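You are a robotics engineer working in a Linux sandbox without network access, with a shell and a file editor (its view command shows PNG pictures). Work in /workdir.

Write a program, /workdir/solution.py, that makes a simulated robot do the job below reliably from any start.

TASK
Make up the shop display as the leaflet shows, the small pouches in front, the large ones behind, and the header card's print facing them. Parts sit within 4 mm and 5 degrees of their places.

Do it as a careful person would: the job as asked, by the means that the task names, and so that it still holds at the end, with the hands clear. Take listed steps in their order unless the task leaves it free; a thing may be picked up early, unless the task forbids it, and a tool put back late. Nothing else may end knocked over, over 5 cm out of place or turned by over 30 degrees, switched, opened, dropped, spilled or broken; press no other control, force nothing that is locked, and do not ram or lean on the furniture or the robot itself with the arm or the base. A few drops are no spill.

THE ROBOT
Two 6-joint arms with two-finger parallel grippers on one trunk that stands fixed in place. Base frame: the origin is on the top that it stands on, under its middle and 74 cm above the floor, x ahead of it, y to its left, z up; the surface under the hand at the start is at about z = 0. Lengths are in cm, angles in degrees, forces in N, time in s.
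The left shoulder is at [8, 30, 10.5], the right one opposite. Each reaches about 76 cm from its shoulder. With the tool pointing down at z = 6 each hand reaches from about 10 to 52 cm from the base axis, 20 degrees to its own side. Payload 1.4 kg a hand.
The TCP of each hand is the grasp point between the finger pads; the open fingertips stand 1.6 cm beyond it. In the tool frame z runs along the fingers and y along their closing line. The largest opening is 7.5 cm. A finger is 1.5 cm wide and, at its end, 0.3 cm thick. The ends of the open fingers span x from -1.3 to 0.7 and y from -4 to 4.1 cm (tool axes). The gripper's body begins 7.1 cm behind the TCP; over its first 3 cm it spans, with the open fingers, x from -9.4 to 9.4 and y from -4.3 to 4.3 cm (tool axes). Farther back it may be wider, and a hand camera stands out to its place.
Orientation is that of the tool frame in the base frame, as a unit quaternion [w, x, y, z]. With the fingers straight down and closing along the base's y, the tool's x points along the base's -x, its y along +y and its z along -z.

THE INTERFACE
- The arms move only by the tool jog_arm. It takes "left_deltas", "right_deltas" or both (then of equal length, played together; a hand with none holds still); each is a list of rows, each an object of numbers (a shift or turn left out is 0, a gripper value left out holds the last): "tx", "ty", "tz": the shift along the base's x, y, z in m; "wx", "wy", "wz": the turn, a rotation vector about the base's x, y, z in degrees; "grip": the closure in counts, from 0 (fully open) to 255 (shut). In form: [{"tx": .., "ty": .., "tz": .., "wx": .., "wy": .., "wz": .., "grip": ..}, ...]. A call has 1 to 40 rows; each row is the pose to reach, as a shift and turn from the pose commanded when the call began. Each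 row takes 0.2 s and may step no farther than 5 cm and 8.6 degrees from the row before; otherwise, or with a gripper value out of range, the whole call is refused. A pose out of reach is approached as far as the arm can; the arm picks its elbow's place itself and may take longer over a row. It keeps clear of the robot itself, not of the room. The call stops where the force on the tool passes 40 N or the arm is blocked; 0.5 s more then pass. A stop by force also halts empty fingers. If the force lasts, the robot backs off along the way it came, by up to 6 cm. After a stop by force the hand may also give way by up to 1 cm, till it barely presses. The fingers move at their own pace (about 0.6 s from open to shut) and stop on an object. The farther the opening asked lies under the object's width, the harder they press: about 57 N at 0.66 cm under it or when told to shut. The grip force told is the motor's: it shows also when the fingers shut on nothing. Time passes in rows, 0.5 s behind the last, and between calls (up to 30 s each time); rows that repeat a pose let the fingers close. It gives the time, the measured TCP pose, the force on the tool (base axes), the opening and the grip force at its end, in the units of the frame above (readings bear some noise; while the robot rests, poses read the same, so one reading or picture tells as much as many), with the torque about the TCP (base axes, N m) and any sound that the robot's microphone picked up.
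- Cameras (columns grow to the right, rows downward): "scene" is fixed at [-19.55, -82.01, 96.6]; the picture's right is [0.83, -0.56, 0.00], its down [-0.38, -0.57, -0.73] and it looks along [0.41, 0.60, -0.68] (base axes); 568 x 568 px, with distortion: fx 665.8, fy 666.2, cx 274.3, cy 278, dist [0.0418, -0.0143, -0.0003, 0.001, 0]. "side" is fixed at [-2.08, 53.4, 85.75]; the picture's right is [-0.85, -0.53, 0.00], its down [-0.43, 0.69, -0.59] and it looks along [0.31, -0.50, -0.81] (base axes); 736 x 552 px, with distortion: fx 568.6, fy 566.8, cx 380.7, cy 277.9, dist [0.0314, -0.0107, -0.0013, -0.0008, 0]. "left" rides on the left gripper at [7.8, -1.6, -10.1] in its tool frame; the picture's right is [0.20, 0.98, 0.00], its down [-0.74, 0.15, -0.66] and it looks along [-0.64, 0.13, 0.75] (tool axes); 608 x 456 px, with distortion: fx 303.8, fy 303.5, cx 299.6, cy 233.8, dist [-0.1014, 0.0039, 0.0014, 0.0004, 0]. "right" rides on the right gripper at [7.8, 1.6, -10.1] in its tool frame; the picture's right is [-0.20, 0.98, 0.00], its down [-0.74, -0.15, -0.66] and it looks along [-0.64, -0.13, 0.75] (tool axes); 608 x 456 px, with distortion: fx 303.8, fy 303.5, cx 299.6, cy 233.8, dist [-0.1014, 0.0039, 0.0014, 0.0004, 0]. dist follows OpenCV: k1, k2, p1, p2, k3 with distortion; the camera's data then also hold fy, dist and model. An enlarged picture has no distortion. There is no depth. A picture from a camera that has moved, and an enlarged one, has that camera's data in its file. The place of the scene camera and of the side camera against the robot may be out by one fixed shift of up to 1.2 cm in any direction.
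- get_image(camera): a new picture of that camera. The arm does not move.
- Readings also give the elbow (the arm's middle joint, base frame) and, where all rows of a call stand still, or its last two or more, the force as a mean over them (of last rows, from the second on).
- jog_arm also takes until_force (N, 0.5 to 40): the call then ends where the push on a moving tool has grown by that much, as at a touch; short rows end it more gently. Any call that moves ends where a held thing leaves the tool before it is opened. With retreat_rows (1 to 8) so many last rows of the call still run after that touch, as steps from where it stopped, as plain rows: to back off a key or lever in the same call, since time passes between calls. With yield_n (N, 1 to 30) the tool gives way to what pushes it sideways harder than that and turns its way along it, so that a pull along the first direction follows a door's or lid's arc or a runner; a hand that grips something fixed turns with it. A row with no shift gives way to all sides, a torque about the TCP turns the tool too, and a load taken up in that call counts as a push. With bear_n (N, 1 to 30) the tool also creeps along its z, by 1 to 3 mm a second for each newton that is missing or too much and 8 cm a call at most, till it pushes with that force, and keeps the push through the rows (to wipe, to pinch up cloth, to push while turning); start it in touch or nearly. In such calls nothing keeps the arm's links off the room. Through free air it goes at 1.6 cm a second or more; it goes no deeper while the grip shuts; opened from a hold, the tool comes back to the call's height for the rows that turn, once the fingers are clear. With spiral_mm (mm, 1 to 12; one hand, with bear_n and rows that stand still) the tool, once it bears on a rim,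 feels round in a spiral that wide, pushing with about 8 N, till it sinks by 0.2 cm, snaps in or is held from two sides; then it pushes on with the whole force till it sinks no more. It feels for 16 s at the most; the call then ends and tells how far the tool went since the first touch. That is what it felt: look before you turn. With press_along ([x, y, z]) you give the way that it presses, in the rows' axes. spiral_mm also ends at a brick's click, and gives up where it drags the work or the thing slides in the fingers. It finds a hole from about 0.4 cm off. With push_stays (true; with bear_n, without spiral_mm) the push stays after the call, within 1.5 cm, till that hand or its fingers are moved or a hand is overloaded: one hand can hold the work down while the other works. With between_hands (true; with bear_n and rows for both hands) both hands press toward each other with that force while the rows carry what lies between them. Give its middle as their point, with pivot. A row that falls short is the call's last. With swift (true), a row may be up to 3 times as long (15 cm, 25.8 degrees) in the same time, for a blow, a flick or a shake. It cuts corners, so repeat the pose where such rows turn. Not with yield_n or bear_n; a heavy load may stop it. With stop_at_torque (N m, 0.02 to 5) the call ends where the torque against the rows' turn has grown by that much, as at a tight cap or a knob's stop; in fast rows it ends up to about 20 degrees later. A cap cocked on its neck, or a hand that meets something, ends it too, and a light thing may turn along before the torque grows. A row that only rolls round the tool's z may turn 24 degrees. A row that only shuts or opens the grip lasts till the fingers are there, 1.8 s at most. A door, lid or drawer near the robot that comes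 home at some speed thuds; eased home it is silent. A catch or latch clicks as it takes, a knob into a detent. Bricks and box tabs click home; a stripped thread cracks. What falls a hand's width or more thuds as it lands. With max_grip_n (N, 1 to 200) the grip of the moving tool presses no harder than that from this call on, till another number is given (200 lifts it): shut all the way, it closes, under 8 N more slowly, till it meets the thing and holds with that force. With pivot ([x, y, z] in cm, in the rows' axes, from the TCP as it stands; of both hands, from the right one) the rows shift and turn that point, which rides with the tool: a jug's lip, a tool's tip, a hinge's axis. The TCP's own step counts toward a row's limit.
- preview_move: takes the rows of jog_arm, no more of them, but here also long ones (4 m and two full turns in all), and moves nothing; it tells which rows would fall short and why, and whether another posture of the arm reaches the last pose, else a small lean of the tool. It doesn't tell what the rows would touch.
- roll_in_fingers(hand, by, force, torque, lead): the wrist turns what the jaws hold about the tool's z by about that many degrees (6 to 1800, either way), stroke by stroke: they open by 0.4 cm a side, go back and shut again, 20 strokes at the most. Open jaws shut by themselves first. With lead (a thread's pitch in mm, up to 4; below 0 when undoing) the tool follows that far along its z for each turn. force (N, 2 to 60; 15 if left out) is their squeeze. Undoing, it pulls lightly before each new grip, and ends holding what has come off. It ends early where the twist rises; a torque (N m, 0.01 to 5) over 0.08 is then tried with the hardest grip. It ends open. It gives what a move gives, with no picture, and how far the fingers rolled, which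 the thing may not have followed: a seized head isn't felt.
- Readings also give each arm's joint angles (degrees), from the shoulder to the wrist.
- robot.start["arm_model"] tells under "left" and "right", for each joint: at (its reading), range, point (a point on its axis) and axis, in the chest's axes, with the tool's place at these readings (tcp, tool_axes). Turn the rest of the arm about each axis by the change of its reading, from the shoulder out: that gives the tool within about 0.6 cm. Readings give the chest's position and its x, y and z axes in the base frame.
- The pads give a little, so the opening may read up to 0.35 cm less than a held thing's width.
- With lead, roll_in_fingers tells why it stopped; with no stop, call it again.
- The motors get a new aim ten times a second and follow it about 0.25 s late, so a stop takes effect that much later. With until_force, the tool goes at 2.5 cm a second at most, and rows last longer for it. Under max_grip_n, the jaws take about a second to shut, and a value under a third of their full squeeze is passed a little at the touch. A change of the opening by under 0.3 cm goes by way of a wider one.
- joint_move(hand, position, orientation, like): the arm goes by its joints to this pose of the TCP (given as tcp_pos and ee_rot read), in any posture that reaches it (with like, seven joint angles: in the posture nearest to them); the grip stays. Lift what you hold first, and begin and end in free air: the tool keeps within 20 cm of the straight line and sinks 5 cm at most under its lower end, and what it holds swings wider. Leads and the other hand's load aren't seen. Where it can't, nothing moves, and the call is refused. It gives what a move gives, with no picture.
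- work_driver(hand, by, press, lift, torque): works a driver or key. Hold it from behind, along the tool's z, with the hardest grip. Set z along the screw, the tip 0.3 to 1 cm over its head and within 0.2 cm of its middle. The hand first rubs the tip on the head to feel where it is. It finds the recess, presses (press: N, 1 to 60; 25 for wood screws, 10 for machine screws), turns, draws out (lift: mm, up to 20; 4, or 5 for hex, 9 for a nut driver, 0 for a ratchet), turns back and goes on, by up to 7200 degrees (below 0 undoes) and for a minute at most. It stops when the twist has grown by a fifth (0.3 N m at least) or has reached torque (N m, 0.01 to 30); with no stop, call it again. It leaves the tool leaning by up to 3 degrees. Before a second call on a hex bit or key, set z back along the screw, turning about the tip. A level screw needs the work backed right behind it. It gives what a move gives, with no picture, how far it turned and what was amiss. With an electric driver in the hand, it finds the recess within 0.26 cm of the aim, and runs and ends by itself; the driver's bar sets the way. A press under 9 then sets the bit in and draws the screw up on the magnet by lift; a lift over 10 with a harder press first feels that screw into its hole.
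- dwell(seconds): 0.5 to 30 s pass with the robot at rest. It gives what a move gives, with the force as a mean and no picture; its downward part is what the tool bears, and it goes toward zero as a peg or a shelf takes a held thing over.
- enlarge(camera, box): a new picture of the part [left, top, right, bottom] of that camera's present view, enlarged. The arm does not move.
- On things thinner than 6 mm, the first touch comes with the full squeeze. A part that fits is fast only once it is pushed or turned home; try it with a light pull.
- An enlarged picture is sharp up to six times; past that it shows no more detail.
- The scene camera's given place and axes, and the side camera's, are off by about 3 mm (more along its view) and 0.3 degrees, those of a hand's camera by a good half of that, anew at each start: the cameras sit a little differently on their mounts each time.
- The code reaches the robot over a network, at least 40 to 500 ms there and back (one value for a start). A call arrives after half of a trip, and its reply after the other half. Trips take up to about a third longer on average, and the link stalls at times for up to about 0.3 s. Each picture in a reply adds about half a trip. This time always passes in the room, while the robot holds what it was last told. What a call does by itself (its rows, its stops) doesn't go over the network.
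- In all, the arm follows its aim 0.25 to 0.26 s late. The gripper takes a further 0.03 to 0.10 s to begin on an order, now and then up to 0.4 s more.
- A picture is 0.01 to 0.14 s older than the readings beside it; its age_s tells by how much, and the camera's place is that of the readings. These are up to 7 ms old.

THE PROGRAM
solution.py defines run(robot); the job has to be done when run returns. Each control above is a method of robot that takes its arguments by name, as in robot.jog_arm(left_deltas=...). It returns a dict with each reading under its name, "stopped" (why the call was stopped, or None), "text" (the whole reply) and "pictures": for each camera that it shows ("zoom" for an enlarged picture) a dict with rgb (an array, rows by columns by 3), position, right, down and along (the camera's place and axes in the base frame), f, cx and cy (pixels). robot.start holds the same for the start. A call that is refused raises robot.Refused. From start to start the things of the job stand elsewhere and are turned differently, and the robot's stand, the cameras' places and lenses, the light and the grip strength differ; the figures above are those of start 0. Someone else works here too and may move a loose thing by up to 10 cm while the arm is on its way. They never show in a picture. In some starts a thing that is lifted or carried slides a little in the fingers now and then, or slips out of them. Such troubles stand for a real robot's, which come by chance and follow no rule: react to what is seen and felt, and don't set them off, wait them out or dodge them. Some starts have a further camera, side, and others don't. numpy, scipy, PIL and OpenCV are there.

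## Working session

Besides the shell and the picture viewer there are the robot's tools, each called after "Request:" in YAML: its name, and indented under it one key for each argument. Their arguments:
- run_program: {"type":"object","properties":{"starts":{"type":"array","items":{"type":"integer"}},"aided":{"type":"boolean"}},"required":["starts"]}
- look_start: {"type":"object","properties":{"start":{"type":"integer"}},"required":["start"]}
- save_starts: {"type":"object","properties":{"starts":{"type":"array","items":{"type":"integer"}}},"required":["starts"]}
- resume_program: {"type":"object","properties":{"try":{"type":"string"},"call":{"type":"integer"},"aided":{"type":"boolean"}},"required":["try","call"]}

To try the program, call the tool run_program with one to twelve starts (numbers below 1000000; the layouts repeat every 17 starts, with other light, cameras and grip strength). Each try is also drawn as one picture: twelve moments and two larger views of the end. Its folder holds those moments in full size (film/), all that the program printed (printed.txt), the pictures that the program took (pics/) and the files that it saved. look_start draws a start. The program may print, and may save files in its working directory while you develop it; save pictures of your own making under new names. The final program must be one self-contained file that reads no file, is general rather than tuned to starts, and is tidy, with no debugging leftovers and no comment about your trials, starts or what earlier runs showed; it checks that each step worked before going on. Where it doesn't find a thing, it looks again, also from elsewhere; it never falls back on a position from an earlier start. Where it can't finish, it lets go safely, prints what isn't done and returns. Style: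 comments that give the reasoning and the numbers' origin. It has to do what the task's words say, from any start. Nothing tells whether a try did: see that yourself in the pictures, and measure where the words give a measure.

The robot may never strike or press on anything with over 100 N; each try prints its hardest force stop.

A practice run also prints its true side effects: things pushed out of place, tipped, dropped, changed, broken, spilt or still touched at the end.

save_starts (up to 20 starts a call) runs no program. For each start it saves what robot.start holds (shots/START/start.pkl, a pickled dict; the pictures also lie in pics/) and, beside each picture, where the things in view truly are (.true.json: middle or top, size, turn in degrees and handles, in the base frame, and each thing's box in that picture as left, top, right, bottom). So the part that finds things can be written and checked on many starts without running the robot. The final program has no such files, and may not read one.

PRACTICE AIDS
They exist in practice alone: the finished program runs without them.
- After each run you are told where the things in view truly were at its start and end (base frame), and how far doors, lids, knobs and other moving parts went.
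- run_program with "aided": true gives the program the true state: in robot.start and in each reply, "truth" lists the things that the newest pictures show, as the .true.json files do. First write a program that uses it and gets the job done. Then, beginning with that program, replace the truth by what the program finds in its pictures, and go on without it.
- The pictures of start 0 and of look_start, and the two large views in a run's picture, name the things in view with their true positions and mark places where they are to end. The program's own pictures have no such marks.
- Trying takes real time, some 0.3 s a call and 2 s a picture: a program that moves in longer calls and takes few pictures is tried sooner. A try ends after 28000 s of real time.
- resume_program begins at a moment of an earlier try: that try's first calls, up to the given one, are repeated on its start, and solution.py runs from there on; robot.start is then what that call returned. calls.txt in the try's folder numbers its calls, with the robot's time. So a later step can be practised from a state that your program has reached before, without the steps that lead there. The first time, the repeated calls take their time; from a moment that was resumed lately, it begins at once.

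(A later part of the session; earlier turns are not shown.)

```bash
cd /workdir && cat src/f_arm.py src/g_bench.py
```

```text
# ------------------------------------------------------------------------------- the arms

class Arm:
    """An arm with its gripper and camera. Its readings are out by degrees, so it keeps a model of
    their errors; angles q, the tool's pose and all goals are the true ones by that model."""

    # Spread of the errors: the joints' zeros, the twist of the arm's foot, that of the camera's mount.
    ERRORS = np.r_[np.array([1.2, 1.2, 1.2, 3.5, 2.5, 2.5]) * DEG, 1.8, 1.0, 0.7, np.array([0.5, 1.2, 0.3]) * DEG,
                   [0.25] * 3, [0.2 * DEG] * 3]
    # What the model leaves over: the gears' play and the links' sag.
    REST = spread(0.08, 0.2)

    def __init__(self, robot, hand):
        self.robot, self.hand, self.nominal = robot, hand, ARM_BASE[hand]
        self.note(robot.start)
        self.home, self.command = self.reading, forward(self.nominal, self.reading)
        self.lens = View(robot.start["pictures"][hand])
        self.mount = inv(self.command) @ self.lens.T
        self.lens.cover_gripper(self.command, FULL_OPENING)
        self.lead, self.wanted, self.shyness = np.zeros(6), self.reading, 0.0
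        self.sightings, self.calibrated = [], False
        self.calibrate()

    def note(self, reply):
        R = Rotation.from_quat(np.roll(reply[f"{self.hand}_ee_rot"], -1)).as_matrix()
        self.reply, self.opening = reply, reply[f"{self.hand}_opening"]
        self.reading = inverse(self.nominal, pose(R, reply[f"{self.hand}_tcp_pos"]))

    @property
    def q(self):
        return self.reading + self.errors[:6]

    @property
    def aim(self):
        return self.wanted + self.errors[:6]

    @property
    def pose(self):
        return forward(self.base, self.q)

    def angles(self, T):
        return inverse(self.base, T)

    def room(self, q):
        """Angle left to the nearest joint limit; negative if beyond one or out of reach. The
        elbow's last degrees add little reach, so they count for less."""
        room = np.minimum(q - self.limits[:, 0], self.limits[:, 1] - q).min(-1)
        return np.where(usual_posture(q), np.minimum(room, 0.3 * (q[..., 2] + 62 * DEG)), -1.0)

    # The model of its errors

    def camera(self, reading, errors=None):
        errors = self.errors if errors is None else errors
        base = twist(errors[6:12], self.nominal[:3, 3]) @ self.nominal
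        return forward(base, reading + errors[:6]) @ self.mount @ twist(errors[12:], np.zeros(3))

    def sensitivity(self, reading):
        """The camera's twist for one standard deviation of each error."""
        T = self.camera(reading)
        return np.stack([difference(T, self.camera(reading, self.errors + step)) for step in np.diag(self.ERRORS / 100)], 1) * 100

    def calibrate(self):
        """Fit the errors to the sightings (reading, camera pose, information). Besides, the tool
        is within about a centimetre of its reading in the starting posture."""
        self.errors = np.zeros(len(self.ERRORS))
        for step in range(8):
            J, T = self.sensitivity(self.home), self.camera(self.home)
            lever = (T @ inv(self.mount) - T)[:3, 3]
            J = J[:3] + np.cross(J[3:].T, lever).T
            miss = forward(self.nominal, self.home)[:3, 3] - T[:3, 3] - lever
            A, b = np.eye(len(self.ERRORS)) + J.T @ J, J.T @ miss - self.errors / self.ERRORS
            for reading, T, information in self.sightings:
                J, miss = self.sensitivity(reading), difference(self.camera(reading), T)
                W = np.linalg.solve(np.eye(6) + information @ self.REST, information)
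                if step > 2:
                    W = W / (1 + miss @ W @ miss / 8)
                A, b = A + J.T @ W @ J, b + J.T @ W @ miss
            self.errors = self.errors + np.linalg.solve(A, b) * self.ERRORS
        self.doubt = np.linalg.inv(A)
        self.base = twist(self.errors[6:12], self.nominal[:3, 3]) @ self.nominal
        # The robot keeps its readings within their ranges; the hard stops lie 2 degrees past those.
        self.limits = LIMITS + np.clip(self.errors[:6, None], (-2 * DEG, -np.inf), (np.inf, 2 * DEG))

    # Looking

    def look(self):
        picture = self.robot.get_image(camera=self.hand)["pictures"][self.hand]
        self.reading = inverse(self.nominal, picture_pose(picture) @ inv(self.mount))
        view = View(picture, self.camera(self.reading))
        view.cover_gripper(self.pose, self.opening, 0.2 if self.sightings else 0.4)
        return view

    def preview(self, q):
        """The camera as it would stand at these angles, for telling what it would show."""
        self.lens.T = self.camera(q - self.errors[:6])
        return self.lens

    def looking_at(self, target, nearest, farthest, count=1500):
        """Random reachable angles from which the camera has the target over the fingers."""
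        offset = target - self.base[:3, 3]
        tools = pointing(np.arctan2(offset[1], offset[0]) + RNG.normal(size=count) * 50 * DEG,
                         RNG.uniform(-15, 85, count) * DEG, RNG.normal(size=count) * 15 * DEG)
        sight = unit(np.c_[RNG.uniform(-0.2, 0.2, count), RNG.uniform(-0.3, -0.05, count), np.ones(count)])
        local = apply(self.mount, sight * RNG.uniform(nearest, farthest, (count, 1)))
        tools[:, :3, 3] = target - np.einsum("ijk,ik->ij", tools[:, :3, :3], local)
        q = self.angles(tools)
        return q[(self.room(q) > 8 * DEG) & (np.abs(q[:, 4]) < 60 * DEG)]

    # Moving

    def jog(self, poses, **extra):
        rows = [dict(zip(("tx", "ty", "tz", "wx", "wy", "wz"),
                         (difference(self.command, T) / np.repeat((100, DEG), 3)).tolist()), **extra) for T in poses]
        try:
            self.note(self.robot.jog_arm(**{f"{self.hand}_deltas": rows}))
        except self.robot.Refused as refusal:
            raise Trouble(f"a move was refused: {refusal}") from refusal
        self.command = poses[-1]
        stopped, short = self.reply["stopped"], "out of reach" in self.reply["text"]
        if stopped or short:
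            self.shyness += 0.5 * ("would meet" in self.reply["text"])
            self.resume()
            raise Surprise(f"the {self.hand} arm {stopped}") if stopped else Trouble(f"the {self.hand} arm fell short")

    def resume(self):
        """When a call ends early, the commanded pose isn't known; a move to where the tool is sets it."""
        self.command, self.lead, self.wanted = forward(self.nominal, self.reading), np.zeros(6), self.reading
        position, orientation, like = (list(self.reply[f"{self.hand}_{key}"]) for key in ("tcp_pos", "ee_rot", "joint angles"))
        with suppress(self.robot.Refused):
            self.note(self.robot.joint_move(hand=self.hand, position=position, orientation=orientation, like=like))

    def follow(self, corners, pace=3.6):
        """Go through these angles, at most pace cm a row. The arm is a quarter second late, so
        each sharp corner is held for a row."""
        def commands(q):
            return forward(self.nominal, np.clip(q - self.errors[:6] + self.lead, *LIMITS.T))

        corners, poses = np.array(corners), []
        bends = np.r_[(unit(np.diff(corners[:-1], axis=0)) * unit(np.diff(corners[1:], axis=0))).sum(1) < 0.9, False]
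        for a, b, bend in zip(corners, corners[1:], bends):
            fine = commands(np.linspace(a, b, 13))
            steps = np.array([difference(A, B) for A, B in zip(fine, fine[1:])])
            count = int(12 * max(norm(steps[:, :3]).max() / pace, norm(steps[:, 3:]).max() / (1.9 * pace * DEG))) + 1
            poses += [*commands(np.linspace(a, b, count + 1)[1:])] + [fine[-1]] * int(bend)
        poses[:1] = between(self.command, poses[0], 4.8, 8.3 * DEG)
        # In 22 rows the tool turns by less than half a turn, which a rotation vector can tell.
        for first in range(0, len(poses), 22):
            self.jog(poses[first:first + 22])
        self.wanted = corners[-1] - self.errors[:6]

    def line(self, *goals, pace=1.0):
        """Straight from the last aim through the tool poses."""
        poses = [forward(self.base, self.aim)]
        for goal in goals:
            poses += between(poses[-1], goal, pace * 0.95, pace * 1.8 * DEG)
        q = self.angles(np.array(poses))
        if self.room(q).min() < -1.5 * DEG:
            raise Trouble(f"out of the {self.hand} arm's reach")
        self.follow(q, pace)

    def miss(self, points):
        """How far these points of the tool frame are from where the aim puts them; height matters less."""
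        return norm((apply(self.pose, points) - apply(forward(self.base, self.aim), points)) * (1, 1, 0.6)).max()

    def settle(self, points, tolerance=0.08, tries=4):
        """Friction leaves each joint some tenths of a degree short, so add what is missing to the
        command till the points are there."""
        for _ in range(tries):
            if self.miss(points) < tolerance:
                break
            self.lead = np.clip(self.lead + self.aim - self.q, -1.2 * DEG, 1.2 * DEG)
            self.follow([self.aim] * 3)

    def relax(self):
        """Command the pose that it is in, so that it stops pressing and won't jump."""
        self.lead = np.zeros(6)
        self.follow([self.q] * 2)

    def grip(self, opening):
        self.jog([self.command] * 3, grip=round(255 * (1 - opening / FULL_OPENING)))

    def column(self, T, height, pivot=(0, 0, 0)):
        """Angles for rising straight up from the tool pose T. Higher up the wrist can't point
        straight down, so the tool tilts outward, about the pivot (tool frame), as far as it must."""
        angles, tilt, centre = [self.angles(T)], 0.0, apply(T, pivot)
        axis = np.cross(unit((centre - self.base[:3, 3]) * (1, 1, 0)), UP)
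        for z in np.linspace(0, height, int(height) + 2)[1:]:
            tilts = tilt + np.arange(0, 6, 0.5) * DEG
            q = self.angles(np.array([twist(np.r_[z * UP, axis * angle], centre) @ T for angle in tilts]))
            usable = np.flatnonzero(self.room(q) >= min(self.room(angles[0]), 4 * DEG))
            if not len(usable):
                break
            tilt = tilts[usable[0]]
            angles.append(q[usable[0]])
        return angles
# ------------------------------------------------------------------------- what is where

class Thing:
    """A solid, placed in the frame of what carries it: tray, rack, an arm, or None for the table.
    goal is its place in the tray, origin the carrier and place that it was last taken from, and
    setbacks lists the hands and tool poses that didn't work."""

    def __init__(self, name, solid, goal=None, carrier=None, local=None):
        self.name, self.solid, self.goal, self.carrier, self.local = name, solid, goal, carrier, local
        self.round, self.origin, self.dropped = isinstance(solid, Round), None, False
        self.failures, self.settings, self.setbacks = 0, 0, []

    @property
    def held(self):
        return isinstance(self.carrier, Arm)

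    @property
    def placed(self):
        return isinstance(self.carrier, Thing) and self.carrier.solid is TRAY

    @property
    def known(self):
        return self.local is not None and (not isinstance(self.carrier, Thing) or self.carrier.known)

    @property
    def pose(self):
        return self.local if self.carrier is None else self.carrier.pose @ self.local

    @property
    def standing(self):
        """The pose to grip it in: the fingers set a card upright as they shut."""
        return self.pose if self.round else self.pose @ inv(self.local) @ upright(self.local)

    def put(self, T, carrier=None):
        self.carrier, self.local = carrier, T if carrier is None else inv(carrier.pose) @ T

    def lose(self):
        """It isn't where it should be. A pouch is then searched for everywhere; a card is taken to be
        where it came from, unless it is seen to have dropped into its slot."""
        (self.carrier, self.local), self.dropped = (None, None) if self.round else self.origin, True

    def points(self, T=None):
        """A lattice over its bounding box."""
        lattice = list(itertools.product(*np.linspace(self.solid.low, self.solid.high, 3).T))
        return apply(self.pose if T is None else T, lattice)


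def models(things):
    return [(thing.solid, thing.pose) for thing in things if thing.known]


def in_sight(view, points, others):
    """Which of the points the camera has in its picture, with none of the others before them."""
    return view.shows(points)[1] & in_front(others, view.eye, points)


def behind(eye, points, centres, radii):
    """Which of the points are hidden from the eye by spheres; there may be a stack of sets of those."""
    along = (centres - eye) @ unit(points - eye).T
    return ((norm(centres - eye)[..., None] ** 2 - along ** 2 < radii[:, None] ** 2) & (along < norm(points - eye))).any(-2)


RIM = np.array([(x, y, TRAY_HEIGHT) for x in np.linspace(-13, 13, 5) for y in np.linspace(-10, 10, 5) if abs(x) > 12 or abs(y) > 9])
TRAY_BOXES = [((-TRAY_X, -TRAY_Y, 0), (TRAY_X, TRAY_Y, FLOOR)), ((-TRAY_X, -TRAY_Y, 0), (TRAY_X, WALL - TRAY_Y, TRAY_HEIGHT)),
              ((-TRAY_X, SLOT_Y - 0.5, 0), (TRAY_X, TRAY_Y, TRAY_HEIGHT)),
              ((-TRAY_X, -TRAY_Y, 0), (WALL - TRAY_X, TRAY_Y, TRAY_HEIGHT)), ((TRAY_X - WALL, -TRAY_Y, 0), (TRAY_X, TRAY_Y, TRAY_HEIGHT))]
RACK_BOXES = [((-7.4, -10.2, 0), (7.4, 10.2, RACK_FLOOR))] + [((x, -10, 0), (x + 2.1, 10, RACK_FLOOR + RACK_DEPTH)) for x in (-6.8, 4.7)]
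# The leaflet stands with its foot near the back wall; the side wall is over 54 cm to its left.
WALL_BOXES = [((LEAFLET_FOOT + 1, -150, 0), (60, 150, 150)), ((-150, 54, 0), (60, 100, 150))]
TALLEST = {"pouch": 11.0, "card": 17.5}


class Bench:
    """The things and the arms: where they are, and the moves and looks that keep that known."""

    def __init__(self, robot):
        self.robot, self.arms = robot, [Arm(robot, hand) for hand in ARM_BASE]
        self.lenses = {name: View(picture) for name, picture in robot.start["pictures"].items() if name not in ARM_BASE}
        self.tray, self.rack, self.leaflet = Thing("tray", TRAY), Thing("rack", RACK), Thing("leaflet", LEAFLET)
        goals = [shift(x, ROW_Y[1], FLOOR) @ turn(2, np.pi / 2) for x in CROSS_X] + [shift(0, y, FLOOR) for y in (*GUIDE_Y, SLOT_Y)]
        names = [f"short divider {n}" for n in (1, 2, 3)] + [f"long divider {n}" for n in (2, 1)] + ["header card"]
        self.cards = [Thing(name, solid, goal, self.rack, T) for name, goal, (solid, T) in zip(names, goals, RACKED)]
        self.pouches = [Thing(f"{size} {word} pouch", make_pouch(height, colour), shift(x, y, FLOOR))
                        for size, height, y in zip(("small", "medium", "large"), POUCH_HEIGHTS, ROW_Y)
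                        for (colour, word), x in zip(COLOURS.items(), COLUMN_X)]
        self.header, self.things = self.cards[-1], [self.tray, self.rack, self.leaflet] + self.cards + self.pouches

    def other(self, arm):
        return self.arms[arm is self.arms[0]]

    def group(self, carrier):
        return [thing for thing in self.things if thing is carrier or thing.carrier is carrier]

    def but(self, things):
        return models(thing for thing in self.things if thing not in things)

    # Keeping clear

    def spheres(self, arm, opening=None):
        load = [(*apply(thing.local, row[:3]), row[3]) for thing in self.group(arm) for row in spheres_in(thing.solid)]
        return spheres_of(arm.hand, arm.opening if opening is None else opening, load)

    def body(self, arm, q=None):
        """Centres and radii of the arm's spheres."""
        spheres = self.spheres(arm)
        return place_spheres(links(arm.base, arm.q if q is None else q), spheres), spheres[:, 4]

    def obstacles(self, arm, leave_out=(), postures=None, floor=0.0):
        """All that the arm could meet; the other arm as it stands, or in the given postures."""
        other, boxes = self.other(arm), []
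        rods = MAST + [(other.base[:3, 3] * (1, 1, 0), other.base[:3, 3], 5.0)]
        for q in [other.q] if postures is None else postures:
            # The robot keeps its arms 2.5 cm apart of itself.
            rods += [(centre, centre, radius + 2.5 + arm.shyness) for centre, radius in zip(*self.body(other, q)) if radius > 0.8]
        for thing in self.things:
            if not thing.known or thing in leave_out or thing.carrier is arm:
                continue
            if thing.round:
                rods.append((*apply(thing.pose, [UP, UP * (thing.solid.high[2] - POUCH_RADIUS)]), POUCH_RADIUS))
            elif thing in (self.tray, self.rack):
                boxes += [(thing.pose, *box) for box in (TRAY_BOXES if thing is self.tray else RACK_BOXES)]
            elif thing is self.leaflet:
                boxes.append((thing.pose @ turn(1, LEAFLET_LEAN), (-0.8, -LEAFLET_HALF - 0.5, 0), (1, LEAFLET_HALF + 0.5, LEAFLET_LENGTH + 0.5)))
                boxes.append((thing.pose, (7, -LEAFLET_HALF, 0), (LEAFLET_FOOT, LEAFLET_HALF, 10)))
                boxes += [(thing.pose, *box) for box in WALL_BOXES]
            else:
                boxes.append((thing.pose, thing.solid.low, thing.solid.high))
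        # Behind the arms' feet nothing is in any picture.
        boxes.append((np.eye(4), (-60, -150, 0), (-25, 150, 150)))
        return Obstacles(boxes, rods, floor)

    def floor(self):
        """How high the hands must stay for the sake of things not found yet."""
        return max([TALLEST["pouch" if thing.round else "card"] for thing in self.cards + self.pouches if not thing.known] + [0])

    def planner(self, arm, floor=0.0, **choices):
        return Planner(arm, self.spheres(arm), self.obstacles(arm, floor=max(floor, self.floor()), **choices))

    def travel(self, arm, goals, margin=2.0, floor=0.0):
        """Go to the first of the goal angles to which there is a way."""
        planner = self.planner(arm, floor)
        for q, share in itertools.product(goals[:3], (1, 0.55)):
            corners = planner.way(arm.q, q, margin * share)
            if corners:
                arm.lead = np.zeros(6)
                return arm.follow(corners)
        raise NoWay(f"no clear way for the {arm.hand} arm")

    def park(self, arm, points, weights=1.0, postures=()):
        """Raise the arm to where it hides least of the points from the fixed cameras, and is clear
        of the other arm in these postures too."""
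        side = np.sign(arm.nominal[1, 3])
        q = np.array([(side * swing, *rest, 0, 0) for swing in range(-30, 76, 13)
                      for rest in ((-35, 35, 20), (-55, 30, 30), (-35, 0, 50), (-15, 0, 30))]) * DEG
        q = q[arm.room(q) > 0]
        clearance = self.planner(arm, TALLEST["card"], postures=[self.other(arm).q, *postures]).clearance(q)
        centres, radii = self.body(arm, q)
        cost = 2 * np.maximum(5 - clearance, 0) + 0.01 * norm(q - arm.q)
        for lens in self.lenses.values():
            cost += (behind(lens.eye, points, centres, radii + 1.5) * weights).mean(1)
        self.travel(arm, q[cost.argsort()], 3.0)

    # Looking

    def cover(self, view, own=None):
        for arm in self.arms:
            spheres = spheres_of(arm.hand, arm.opening)
            spheres = spheres[spheres[:, 0] <= 2] if arm is own else spheres
            view.cover_spheres(place_spheres(links(arm.base, arm.q), spheres), spheres[:, 4] + (0.4 if arm.sightings else 1.2))
        for a, b, radius in MAST + [(arm.base[:3, 3] * (1, 1, 0), arm.base[:3, 3] + (1, 0, 6), 4.5) for arm in self.arms]:
            view.cover_spheres(np.linspace(a, b, 20), [radius] * 20)
        return view

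    def look(self, arm):
        return self.cover(arm.look(), arm)

    def fixed_views(self, points=None):
        """New pictures of the fixed cameras; given points, enlargements from those that have them."""
        views = []
        for name, lens in self.lenses.items():
            if points is None:
                picture = self.robot.get_image(camera=name)["pictures"][name]
            elif lens.shows(points)[1].mean() > 0.6:
                pixels = lens.project(points)[0]
                box = np.clip([pixels.min(0) - 8, pixels.max(0) + 8], 0, (lens.width, lens.height))
                picture = self.robot.enlarge(camera=name, box=box.ravel().astype(int).tolist())["pictures"]["zoom"]
            else:
                continue
            views.append(self.cover(View(picture, lens.T)))
            views[-1].lens = lens
        return views

    def register(self, view, covariance):
        """Put a picture's camera where the tray in it says that it is."""
        group = self.group(self.tray)
        fit = Fit([view], models(group), self.but(group), view.eye, covariance)
        if fit.firm:
            view.T = inv(fit.M) @ view.T
        return fit

    def register_near(self, view):
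        """The same for a camera that is out by only some millimetres at the tray."""
        R = np.eye(6)
        R[:3, 3:] = np.cross(np.eye(3), view.eye - self.tray.pose[:3, 3]).T
        return self.register(view, R @ spread(0.5, 0.6) @ R.T)

    def follow_up(self, views, thing, covariance):
        """Fit a thing that stands on the table, with all in it, near where it was last seen; True if it
        is there. A jolt tips the header over in the rack, up to 5 degrees either way, so that is fitted apart."""
        def fitted(things, leeway, search=True):
            return Fit(views, models(things), self.but(things), things[0].pose[:3, 3], leeway, search)

        def leaning(degrees):
            self.header.local = upright(self.header.local) @ turn(0, degrees * DEG)
            fit = fitted([self.header], spread((0.3, 0.05, 0.05), (1.8, 0.1, 0.2), self.header.pose))
            return fit.share, fit.M @ self.header.pose

        group, before, search = self.group(thing), (thing.local, self.header.local), True
        thing.put(flatten(thing.pose))
        if thing is self.rack is self.header.carrier:
            thing.put(fitted(group[:-1], covariance).M @ thing.pose)
            self.header.put(max(map(leaning, (-4.5, 0, 4.5)), key=lambda result: result[0])[1], thing)
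            search = False
        fit = fitted(group, covariance, search)
        thing.put(fit.M @ thing.pose)
        if not fit.firm:
            thing.local, self.header.local = before
        return fit.firm

    def inspect(self, thing, views, doubt=1):
        """Measure how a thing stands in the tray; False if it plainly doesn't."""
        T, others = thing.pose, self.but([thing])
        if thing.round:
            T = self.tray.pose @ shift(*thing.local[:2, 3], FLOOR)
            leeways = ((0.25, 0.25, 0.03), (0.2, 0.2, 0)), (0.7, (8, 8, 0))
        else:
            leeways = ((0.12, 0.04, 0.05), (1.0, 0.1, 0.05)), ((0.2, 0.2, 0.8), (2, 2, 0.5))
        seated, loose = (Fit(views, [(thing.solid, T)], others, T[:3, 3], spread(*leeway, T) * doubt ** 2) for leeway in leeways)
        fit = loose if loose.share > seated.share + 0.15 else seated
        if fit.good:
            thing.put(fit.M @ T, self.tray)
        return fit.good or doubt == 1 and (fit.expected <= 40 or fit.share >= 0.4)

    def viewpoints(self, arm, points, leave_out, reach=(22, 36), merit=None, postures=()):
        """Angles, in free air, from which the hand's camera sees the points, best first. The other arm
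        is to be in the postures meanwhile, and in the last of them for the picture."""
        postures = [self.other(arm).q, *postures]
        q = np.vstack([arm.q, arm.looking_at(points.mean(0), *np.add(reach, max(self.floor() - TALLEST["pouch"], 0)))])
        q = q[self.planner(arm, TALLEST["pouch"], postures=postures).clearance(q) > (3 if arm.sightings else 5)][:120]
        others, scores = self.but(leave_out), []
        blockers = place_spheres(links(self.other(arm).base, postures[-1]), ARM_SPHERES), ARM_SPHERES[:, 4] + 1
        for angles in q:
            view = arm.preview(angles)
            seen = in_sight(view, points, others) & ~behind(view.eye, points, *blockers)
            scores.append(seen.mean() ** 2 * (merit(angles, view) if merit else 1) / (1 + 0.05 * norm(angles - arm.q)))
        return q[np.argsort(scores)[::-1]]
```

```bash
cd /workdir && cat src/h_survey.py src/i_choose.py
```

```text
# ----------------------------------------------------------------------- finding it all

TABLE_PLACES = {"tray": grid((12, 56), (-24, 42), 2), "rack": grid((10, 72), (-20, 66), 2),
                "leaflet": grid((36, 76), (-24, 50), 2.5), "pouch": grid((0, 68), (-52, 36), 1.2)}
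WORK_AREA = grid((10, 60), (-40, 60), 5) + 3 * UP
# A pouch in clear view of one camera gains 60 to 125.
SEEN_POUCH = 35


class Surveyor(Bench):
    """Finds the things in the fixed cameras' pictures, and with the hands' where those don't do."""

    def get_ready(self):
        self.locate_leaflet([self.cover(View(self.robot.start["pictures"][name])) for name in self.lenses])
        # A hand may start right beside things, so it first goes straight up.
        for arm in self.arms:
            arm.follow(arm.column(arm.pose, 26 - arm.pose[2, 3]), 2.0)

    def survey(self):
        """Find everything that isn't in a hand."""
        # What the hands see from where they are tells why a thing wasn't found there.
        near = [] if any(thing.held for thing in self.things) else [self.look(arm) for arm in self.arms if arm.calibrated]
        views = self.overview()
        self.locate_leaflet(views)
        self.locate_tray(views)
        self.locate_rack(views + near)
        self.locate_pouches(views + near)
        # What contradicts the models now is the room's or the light's doing, and no news later.
        self.news(views)
        for arm in self.arms:
            if not arm.calibrated:
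                self.calibrate(arm)
        self.complete(views + near)
        self.locate_dropped()

    def news(self, views):
        """Raster cells that contradict the models and haven't done so before."""
        count = 0
        for view, odd in zip(views, Survey(views).contradictions(self.but(()))):
            count += (odd & ~view.lens.clutter).sum()
            view.lens.clutter |= cv2.dilate(odd.astype(np.uint8), np.ones((3, 3))) > 0
        return count

    def glance(self):
        """Has anything been moved? A pouch that has, by 4 cm, gives 20 to 400 cells."""
        if self.news(self.fixed_views()) > 18:
            raise Surprise("something has been moved")

    def overview(self, points=WORK_AREA, before=()):
        """Fixed pictures with the arms out of the way, most of all of what was hidden before."""
        weights = 0.15 ** sum(view.shows(points)[1] for view in before)
        for arm in self.arms:
            self.park(arm, points, weights)
        return self.fixed_views()

    def locate_leaflet(self, views):
        _, T = find_leaflet(views, TABLE_PLACES["leaflet"], [])
        fitted, fit = best_fitting(views, [T], [(LEAFLET, np.eye(4))], [], spread((0.8, 0.8, 0.6), (0.4, 0.4, 1.5)))
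        self.leaflet.put(fitted if fit.good else T)

    def locate_tray(self, views):
        """The tray fixes the frame of all else: the cameras are put where it shows them to be."""
        group, before = self.group(self.tray), [self.tray.pose] if self.arms[0].calibrated else []
        contents = [(TRAY, np.eye(4))] + [(thing.solid, thing.local) for thing in group[1:]]
        for _ in range(3):
            survey, others = Survey(views), self.but(group)
            T, _ = find_tray(survey, survey.layer(others), TABLE_PLACES["tray"], contents, others, before)
            zooms = self.fixed_views(self.tray.points(T)) or views
            # Once its front is known for sure, that is the side which faces the same way as before.
            ways = [way for way in (T, T @ turn(2, np.pi)) if all(way[:3, 1] @ old[:3, 1] >= 0 for old in before)]
            T, fit = best_fitting(zooms, ways, contents, others, spread(0.7, (0.4, 0.4, 1.5)))
            if fit.firm and fit.expected > 300:
                break
            views += self.overview(before=views)
        if not fit.firm:
            raise Surprise("the tray can't be found")
        self.tray.put(T)
        for zoom in zooms:
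            self.register(zoom, spread(1.0, 0.3))
            zoom.lens.T = zoom.T
        for view in views:
            view.T = view.lens.T

    def locate_rack(self, views):
        group, survey, before = self.group(self.rack), Survey(views), [self.rack.pose] if self.rack.known else []
        contents = [(RACK, np.eye(4))] + [(card.solid, card.local) for card in group[1:]]
        others = self.but(group)
        T, fit = find_rack(survey, survey.layer(others), TABLE_PLACES["rack"], contents, others, before)
        if fit.firm:
            return self.rack.put(T)
        close_ups = [view for view in views if view.lens is None] + self.fixed_views(self.rack.points(T))
        for T in before + [T]:
            self.rack.put(T)
            if any(self.follow_up([view], self.rack, ROUGH) for view in close_ups):
                return self.rack.put(flatten(self.rack.pose))
        # An empty rack is hard to make out, and too low to be in the way.
        self.rack.local = None if group[1:] else before[0]

    def over_tray(self, points, margin=0.0):
        return (np.abs(apply(inv(self.tray.pose), points)[..., :2]) - margin < (TRAY_X, TRAY_Y)).all(-1)

    def locate_pouches(self, views):
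        """Those that aren't known to be in the tray. One that shows too little is put down as not found."""
        loose, survey = [pouch for pouch in self.pouches if pouch.carrier is None], Survey(views)
        places = TABLE_PLACES["pouch"] + np.outer(self.over_tray(TABLE_PLACES["pouch"]), FLOOR * UP)
        found = find_pouches(survey, survey.layer(self.but(loose)), places, [pouch.solid for pouch in loose])
        for pouch, (gain, place) in zip(loose, found):
            pouch.local = shift(*place) if gain > SEEN_POUCH else None
        for pouch, (gain, place) in zip(loose, found):
            if pouch.failures > 1 or any(thing.dropped for thing in self.things):
                self.locate_fallen(pouch, survey, place, max(1.15 * gain, SEEN_POUCH))

    def locate_fallen(self, pouch, survey, near, least):
        """After a drop, that pouch or one that it hit may lie on the table or across the dividers, or
        lean out of a cell; its middle is then 1 to 2 cm above the tray's rim."""
        others, places, results = self.but([pouch]), around(near * (1, 1, 0), 9, 1.5), []
        backdrop, raised = survey.layer(others), self.over_tray(places, 2)
        for tilt in (90, 60, 35)[:3 if raised.any() else 1]:
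            lying = turn(1, tilt * DEG) @ shift(z=-pouch.solid.high[2] / 2)
            spots = places[raised] + (TRAY_HEIGHT + POUCH_RADIUS * tilt / 90) * UP
            spots = spots if tilt < 90 else np.vstack([spots, places[~self.over_tray(places)] + POUCH_RADIUS * UP])
            gain, T = survey.best_poses(skin_of([(pouch.solid, lying)], 1.3), spots, yaws(0, 360, 15), backdrop, 3, 1.5)[0]
            results.append((gain, T @ lying))
        gain, T = max(results, key=lambda result: result[0])
        if gain > least:
            views = [view for view in survey.views if view.lens is None] + self.fixed_views(pouch.points(T))
            fit = Fit(views, [(pouch.solid, T)], others, pouch.points(T).mean(0), spread(0.7, (10, 10, 0), T))
            pouch.local = fit.M @ T if fit.good else T

    def locate_dropped(self):
        """What slips out over the tray may well come to stand in it."""
        for thing in self.cards + self.pouches:
            if thing.round:
                likely = thing.carrier is None and thing.known and slant(thing.pose) < DEG and self.over_tray(thing.pose[:3, 3])
            else:
                likely = thing.dropped and thing.carrier is self.rack
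            if likely:
                before = thing.carrier, thing.local
                thing.put(thing.pose if thing.round else self.tray.pose @ thing.goal, self.tray)
                if not self.inspect(thing, self.fixed_views(thing.points()), 2):
                    thing.carrier, thing.local = before

    def complete(self, views):
        """Look with the hands for what is still missing, where the pictures so far showed least."""
        points = grid((4, 68), (-48, 64), 4) + 3 * UP
        points = points[self.obstacles(self.arms[0], postures=[]).distance(points) > 1]
        tried = np.ones(len(points))
        for _ in range(6):
            # The pouches stand together, and the rack is to the left of the tray.
            if not self.rack.known:
                locate, near, far = self.locate_rack, [self.tray.pose[:3, 3] + (5, 30, 0)], 25
            elif not all(pouch.known for pouch in self.pouches):
                locate, near, far = self.locate_pouches, [thing.pose[:3, 3] for thing in [self.tray] + self.pouches if thing.known], 8
            else:
                return
            need = (tried * np.exp(-norm(points[:, None] - near).min(1) / far)
                    * 0.3 ** sum(in_sight(view, points, self.but(())) for view in views))
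            patches = norm(points[:, None] - points) < 11
            patch = patches[(patches @ need).argmax()]
            tried[patch] *= 0.3
            arm = self.arms[int(points[patch, 1].mean() < 0)]
            self.travel(arm, self.viewpoints(arm, points[patch], (), (28, 42)), 3, TALLEST["pouch"])
            views.append(self.look(arm))
            locate(views)

    def calibrate(self, arm):
        """Learn the arm's errors from looks at the tray, each from where the model is least sure."""
        def gain(q, view):
            J = arm.sensitivity(q - arm.errors[:6])
            return np.linalg.slogdet(np.eye(6) + np.linalg.solve(2 * arm.REST, J @ arm.doubt @ J.T))[1]

        arm.sightings, front, count = [], 0, 0
        arm.calibrate()
        for _ in range(14):
            goals = self.viewpoints(arm, apply(self.tray.pose, RIM), [self.tray], merit=gain)
            self.travel(arm, goals, 3 if arm.sightings else 4.5, TALLEST["pouch"])
            view = self.look(arm)
            J = arm.sensitivity(arm.reading)
            self.register(view, 2.5 * J @ arm.doubt @ J.T + 4 * arm.REST)
            fit = self.register(view, 9 * arm.REST)
            if fit.firm:
                # The first sighting needs a wide search and may be a degree out, so it is dropped later.
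                arm.sightings, count = arm.sightings[count == 3:] + [(arm.reading, view.T, fit.information)], count + 1
                arm.calibrate()
                # From this near, the slot and the labels tell front from back beyond doubt.
                back = Fit([view], [(TRAY, self.tray.pose @ turn(2, np.pi))], self.but([self.tray]), view.eye, arm.REST, False)
                front += fit.share - back.share
            if len(arm.sightings) == 7:
                if front < 0:
                    self.tray.put(self.tray.pose @ turn(2, np.pi))
                self.park(arm, WORK_AREA)
                self.glance()
                arm.calibrated = True
                return
        raise Surprise(f"the {arm.hand} hand's camera doesn't find the tray")
# ------------------------------------------------------------- choosing grips and hands

# grip: the tool in the thing's frame. before, after: the thing's bearing (yaw, lean) where it is
# taken and where it is left; after is None if it has to change hands first. place: a spot on the
# table, or None for its goal.
Plan = namedtuple("Plan", "cost arm grip before after place")
DEPTH = TRAY_HEIGHT - FLOOR
# Costs: an easy grip has under 1, one at the edge of what an arm can do about 10.
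HANDOVER, LAST_RESORT = 15, 60


@cache
def grips_of(thing):
    """Ways to hold it, and what speaks against each: a long lever and a slanting tool."""
    top = thing.solid.high[2]
    if thing.round:
        # The pads then lie on the band, where the pouch is a plain cylinder.
        rows = [(0, top - 2.0, 0, tilt) for tilt in (*range(-74, -9, 8), *range(0, 73, 8))]
    elif thing.solid is HEADER:
        rows = itertools.product((-11.2, -10, -8.5, -7, -5, -2.5, 0, 2.5, 5, 7, 8.5, 10, 11.2),
                                 (5, 7, 9, 10, 11.1, 12.2, 13.5, 15), (0, 180), range(-100, 101, 10))
    else:
        # Between the slots, and 1.9 cm deep: that is 4 mm short of the rack's pegs.
        rows = itertools.product((-9.5, -3.2, 3.2, 9.5) if thing.solid is LONG else (-6.2, -0.8, 0, 0.8, 6.2),
                                 [top - 0.3], (0, 180), range(-24, 49, 8))
    x, z, yaw, tilt = np.array(list(rows), float).T
    grips = shifts(np.c_[x, 0 * x, z]) @ pointing(yaw * DEG, tilt * DEG)
    costs = (tilt / (70 if thing.solid is HEADER else 25)) ** 2 + (x / 9) ** 2
    if thing.round:
        # Tilted back, the fingers hide the pouch from the camera; that is only for one that has fallen over.
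        costs += 5 * (tilt < -10)
    else:
        # The card has to stay a centimetre before the gripper's body and the camera's bracket.
        local = np.array([apply(inv(grip), spheres_in(thing.solid)[:, :3]) for grip in grips])
        x, z = local[..., 0], local[..., 2]
        costs[((z < -5.2) & (x > -11) & (x < 2) | (z < -8.2) & (x > -11) & (x < 11.5)).any(1)] = np.inf
    return grips[np.isfinite(costs)], costs[np.isfinite(costs)]


def bearings(thing, taking):
    """A pouch may face any way and a divider either way. Cards may lean a little, which helps
    the wrist and gets the gripper's body past the header."""
    if thing.round:
        return np.array([(yaw, 0) for yaw in range(0, 360, 15)]) * DEG
    return np.array(list(itertools.product((0,) if taking or thing.solid is HEADER else (0, 180), (0, -3, 3, -9, 9)))) * DEG


def depth_at(thing, taking):
    """How deep it sits where it is taken or left."""
    return RACK_DEPTH if taking and not thing.placed else DEPTH


def posed(thing, T, taking, bearing, height):
    """The thing at T, turned to its bearing and raised. A slot has 1 mm of play, so a card can
    lean the more, the less of it is in; it is left standing upright."""
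    most = 0.1 / max(depth_at(thing, taking) - height, 0.5) * (1 if taking else np.clip(height - 0.5, 0, 1))
    return shift(z=height) @ T @ turn(2, bearing[..., 0]) @ turn(0, np.clip(bearing[..., 1], -most, most))


def backing(arm, thing, tools):
    """The tool poses from which the open hand comes to these, and to which it goes back. They
    tilt outward where wrist or elbow can't do otherwise."""
    if thing.solid is HEADER or thing.held and thing.carrier is not arm:
        backed = tools @ shift(z=-8)
    else:
        # Over a pouch the fingertips are then higher than any other pouch.
        height = np.maximum(13.3 - tools[..., 2, 3], 4.8) if thing.round else np.full(tools.shape[:-2], 5.5)
        backed = shifts(height[..., None] * UP) @ tools
    flat = backed.reshape(-1, 4, 4)
    step = Rotation.from_rotvec(5 * DEG * np.cross(unit((flat[:, :3, 3] - arm.base[:3, 3]) * (1, 1, 0)), UP)).as_matrix()
    for _ in range(5):
        q = arm.angles(flat)
        short = ~((q[:, 3] < arm.limits[3, 1] - 5 * DEG) & (q[:, 2] > -42 * DEG))
        flat[short, :3, :3] = step[short] @ flat[short, :3, :3]
    return flat.reshape(backed.shape)


def gape(thing, taking):
    """The fingers' opening round it: wide for finding it, narrow among others in the tray."""
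    wide, narrow = (6.8, 5.8) if thing.round else (6.4, 2.6) if thing.solid is HEADER else (2.2, 1.5)
    return wide if taking and not thing.placed else narrow


def passing(grips, other_grips):
    """The cost of a change of hands on a card, for each pair of grips. The hands need room, as seen from the
    card's face, and the arms can hardly turn them against each other by over 130 degrees."""
    # The hand's outline as discs (x, z, radius): fingers, body, motor, camera; it also backs off by 8 cm.
    x, z, radius = np.array([(0, 0.9, 0.8), (-0.8, -1.2, 1.6), (-2.2, -4.2, 3.0), (-7.3, -7.9, 2.7), (-7.3, -15.9, 2.7),
                             (-2, -8, 2.8), *[(-4.4, z, 3.1) for z in (-12, -18, -24.6)], (4, -11.4, 1),
                             *[(8.5, z, 1.9) for z in (-11.2, -15.2, -19.2)]]).T
    first, second = ((1, 0, 1j, 0) @ tools @ np.stack([x, 0 * x, z, 1 + 0 * x]) for tools in (grips, other_grips))
    apart = np.array([(np.abs(second[..., None] - discs) - radius[:, None] - radius).min((1, 2)) for discs in first])
    facing = np.maximum(-grips[:, :3, 2] @ other_grips[:, :3, 2].T - 0.35, 0)
    return np.where(apart > 3.3, HANDOVER + 0.3 * np.maximum(7 - apart, 0) + 30 * facing ** 2, np.inf)


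class Chooser(Surveyor):
    """Works out which hand takes a thing, and how, so that it can also set it down."""

    def source(self, thing, plan, height=0.0):
        return posed(thing, thing.standing, True, plan.before, height)

    def target(self, thing, plan, height=0.0):
        return posed(thing, self.tray.pose @ thing.goal if plan.place is None else plan.place, False, plan.after, height)

    def rate(self, arm, thing, T, grips, taking):
        """For each grip on the thing at T, its least cost from near obstacles and joint limits,
        and the bearing that gives it. Poses within some 30 degrees of one that failed cost more."""
        choices, depth = bearings(thing, taking), depth_at(thing, taking)
        low, middle, high = (posed(thing, T, taking, choices, height)[:, None] @ grips for height in (0, depth / 2, depth + 1))
        q = arm.angles(np.stack([low, middle, high, backing(arm, thing, low)]))
        room, costs = arm.room(q).min(0), np.full(low.shape[:2], np.inf)
        within = room > (1.2 if taking else 2.5) * DEG
        if within.any():
            planner = Planner(arm, spheres_of(arm.hand, gape(thing, taking)), self.obstacles(arm, [thing], postures=[]))
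            clearance = np.min([planner.clearance(part[within]) for part in (q[0], q[2], q[3], (q[0] + q[3]) / 2)], 0)
            costs[within] = (np.where(clearance > 0.1, 1.5 * np.maximum(1.5 - clearance, 0) ** 2, np.inf)
                             + np.maximum(1.5 - room[within] / (8 * DEG), 0) ** 2 + np.maximum(4 - room[within] / DEG, 0))
        costs += (choices[:, 1, None] / (9 * DEG)) ** 2
        for hand, tool in thing.setbacks:
            costs += 2 * (hand == arm.hand) * np.exp(-(((low - tool) * (1.3, 1.3, 1.3, 0.17)) ** 2).sum((-2, -1)))
        return costs.min(0), choices[costs.argmin(0)]

    def takings(self, arm, thing, T):
        """Grips, their costs and the bearings for taking it from T."""
        grips, costs = grips_of(thing)
        cost, before = self.rate(arm, thing, T, grips, True)
        return grips, costs + cost, before

    def best_plan(self, arm, thing, takings, place=None):
        grips, costs, before = takings
        cost, after = self.rate(arm, thing, self.tray.pose @ thing.goal if place is None else place, grips, False)
        best = (costs + cost).argmin()
        return Plan(costs[best] + cost[best], arm, grips[best], before[best], after[best], place)

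    def plan(self, thing):
        """The best plan to bring it to its goal. A pouch may be set down on the way, for the other
        hand or for another grip, and a card may change hands in the air."""
        if thing.held:
            takings = {thing.carrier: (inv(thing.local)[None], np.zeros(1), np.zeros((1, 2)))}
        else:
            takings = {arm: self.takings(arm, thing, thing.standing) for arm in self.arms}
        plans = [self.best_plan(arm, thing, takings[arm]) for arm in takings]
        if not thing.round and min(plan.cost for plan in plans) > HANDOVER:
            prospects = self.prospects(thing)
            for arm, (grips, costs, before) in takings.items():
                costs = costs + (passing(grips, grips_of(thing)[0]) + prospects[self.other(arm)]).min(1, initial=LAST_RESORT)
                plans.append(Plan(costs.min(), arm, grips[costs.argmin()], before[costs.argmin()], None, None))
        elif thing.round and min(plan.cost for plan in plans) > 3.5:
            first = min(takings, key=lambda arm: takings[arm][1].min())
            for place in self.free_spots(thing, first):
                there = self.best_plan(first, thing, takings[first], place)
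                if np.isfinite(there.cost):
                    onward = min(self.best_plan(arm, thing, self.takings(arm, thing, place)).cost for arm in self.arms)
                    plans.append(there._replace(cost=there.cost + min(onward, 20) + 1.5))
        plan = min(plans, key=lambda plan: plan.cost)
        if not np.isfinite(plan.cost):
            raise Trouble(f"no hand can bring the {thing.name} to its place")
        return plan

    def free_spots(self, thing, arm):
        """Spots in good reach of both arms, between things that are known to stand on the table."""
        feet = [other.pose[:2, 3] for other in self.things if other.known] + [base[:2, 3] for base in ARM_BASE.values()]
        hull, spots = ConvexHull(feet).equations, grid((10, 50), (-36, 36), 2)
        spots = spots[(spots[:, :2] @ hull[:, :2].T + hull[:, 2] < 0).all(1) & (norm(spots - thing.pose[:3, 3]) > 5)]
        room = self.obstacles(arm, [thing], postures=[]).distance(spots + 4.5 * UP)
        reach = np.max([np.abs(norm(spots[:, :2] - base[:2, 3]) - 36) for base in ARM_BASE.values()], 0)
        costs, chosen = np.where(room > 4.2, reach, np.inf), []
        while len(chosen) < 10 and np.isfinite(costs.min()):
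            chosen.append(spots[costs.argmin()])
            costs[norm(spots - chosen[-1]) < 5] = np.inf
        return shifts(np.reshape(chosen, (-1, 3)))

    def prospects(self, card):
        """For each arm and grip, the cost of getting the card to its goal, with changes of hands if need be."""
        grips, costs = grips_of(card)
        prospects = {arm: costs + self.rate(arm, card, self.tray.pose @ card.goal, grips, False)[0] for arm in self.arms}
        changes = passing(grips, grips)
        for arm in self.arms * 2:
            prospects[arm] = np.minimum(prospects[arm], costs + (changes + prospects[self.other(arm)]).min(1))
        return prospects

    def meeting(self, card):
        """A pose in the air, and a grip with good prospects, for the other hand to take over a card."""
        giver, taker, grips = card.carrier, self.other(card.carrier), grips_of(card)[0]
        worth = np.minimum(self.prospects(card)[taker], LAST_RESORT) + passing(inv(card.local)[None], grips)[0]
        alone = self.planner(giver, TALLEST["pouch"], postures=[])
        for slack in (2, 4, 6, 8, 10, 12, 20, 40, 80):
            some = RNG.permutation(np.flatnonzero(worth < worth.min() + slack))[:40]
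            # Random postures of the giver that hold the card over the table, between the arms.
            q = RNG.uniform((-80, -60, -40, -78, -70, -108), (80, 60, 75, 78, 70, 108), (50000, 6)) * DEG
            poses = forward(giver.base, q) @ card.local
            middles = poses[:, :3, 3] + poses[:, :3, 2] * card.solid.high[2] / 2
            poses = poses[((middles > (18, -20, 20)) & (middles < (52, 25, 45))).all(1)]
            gives = giver.angles(np.stack([poses @ inv(card.local) @ shift(z=z) for z in (0, -8)], 1))
            usable = giver.room(gives).min(1) > 8 * DEG
            usable[usable] = (alone.clearance(gives[usable]) > (3, 1)).all(1)
            poses, gives = poses[usable], gives[usable]
            takes = taker.angles(np.stack([poses[:, None] @ grips[some] @ shift(z=z) for z in (0, -8)], 2))
            room = np.minimum(taker.room(takes).min(2), giver.room(gives).min(1)[:, None])
            costs = np.where(room > 8 * DEG, worth[some] + 15 * DEG / np.abs(room) + slant(poses)[:, None], np.inf)
            for i, j in zip(*np.unravel_index(costs.argsort(None)[:min(np.isfinite(costs).sum(), 300)], costs.shape)):
                planner = Planner(taker, spheres_of(taker.hand, gape(card, True)), self.obstacles(taker, [card], gives[i], TALLEST["pouch"]))
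                if planner.clearance(takes[i, j]).min() > 1:
                    return gives[i, 0], takes[i, j], grips[some[j]]
        raise Trouble(f"the hands can't pass on the {card.name}")
```

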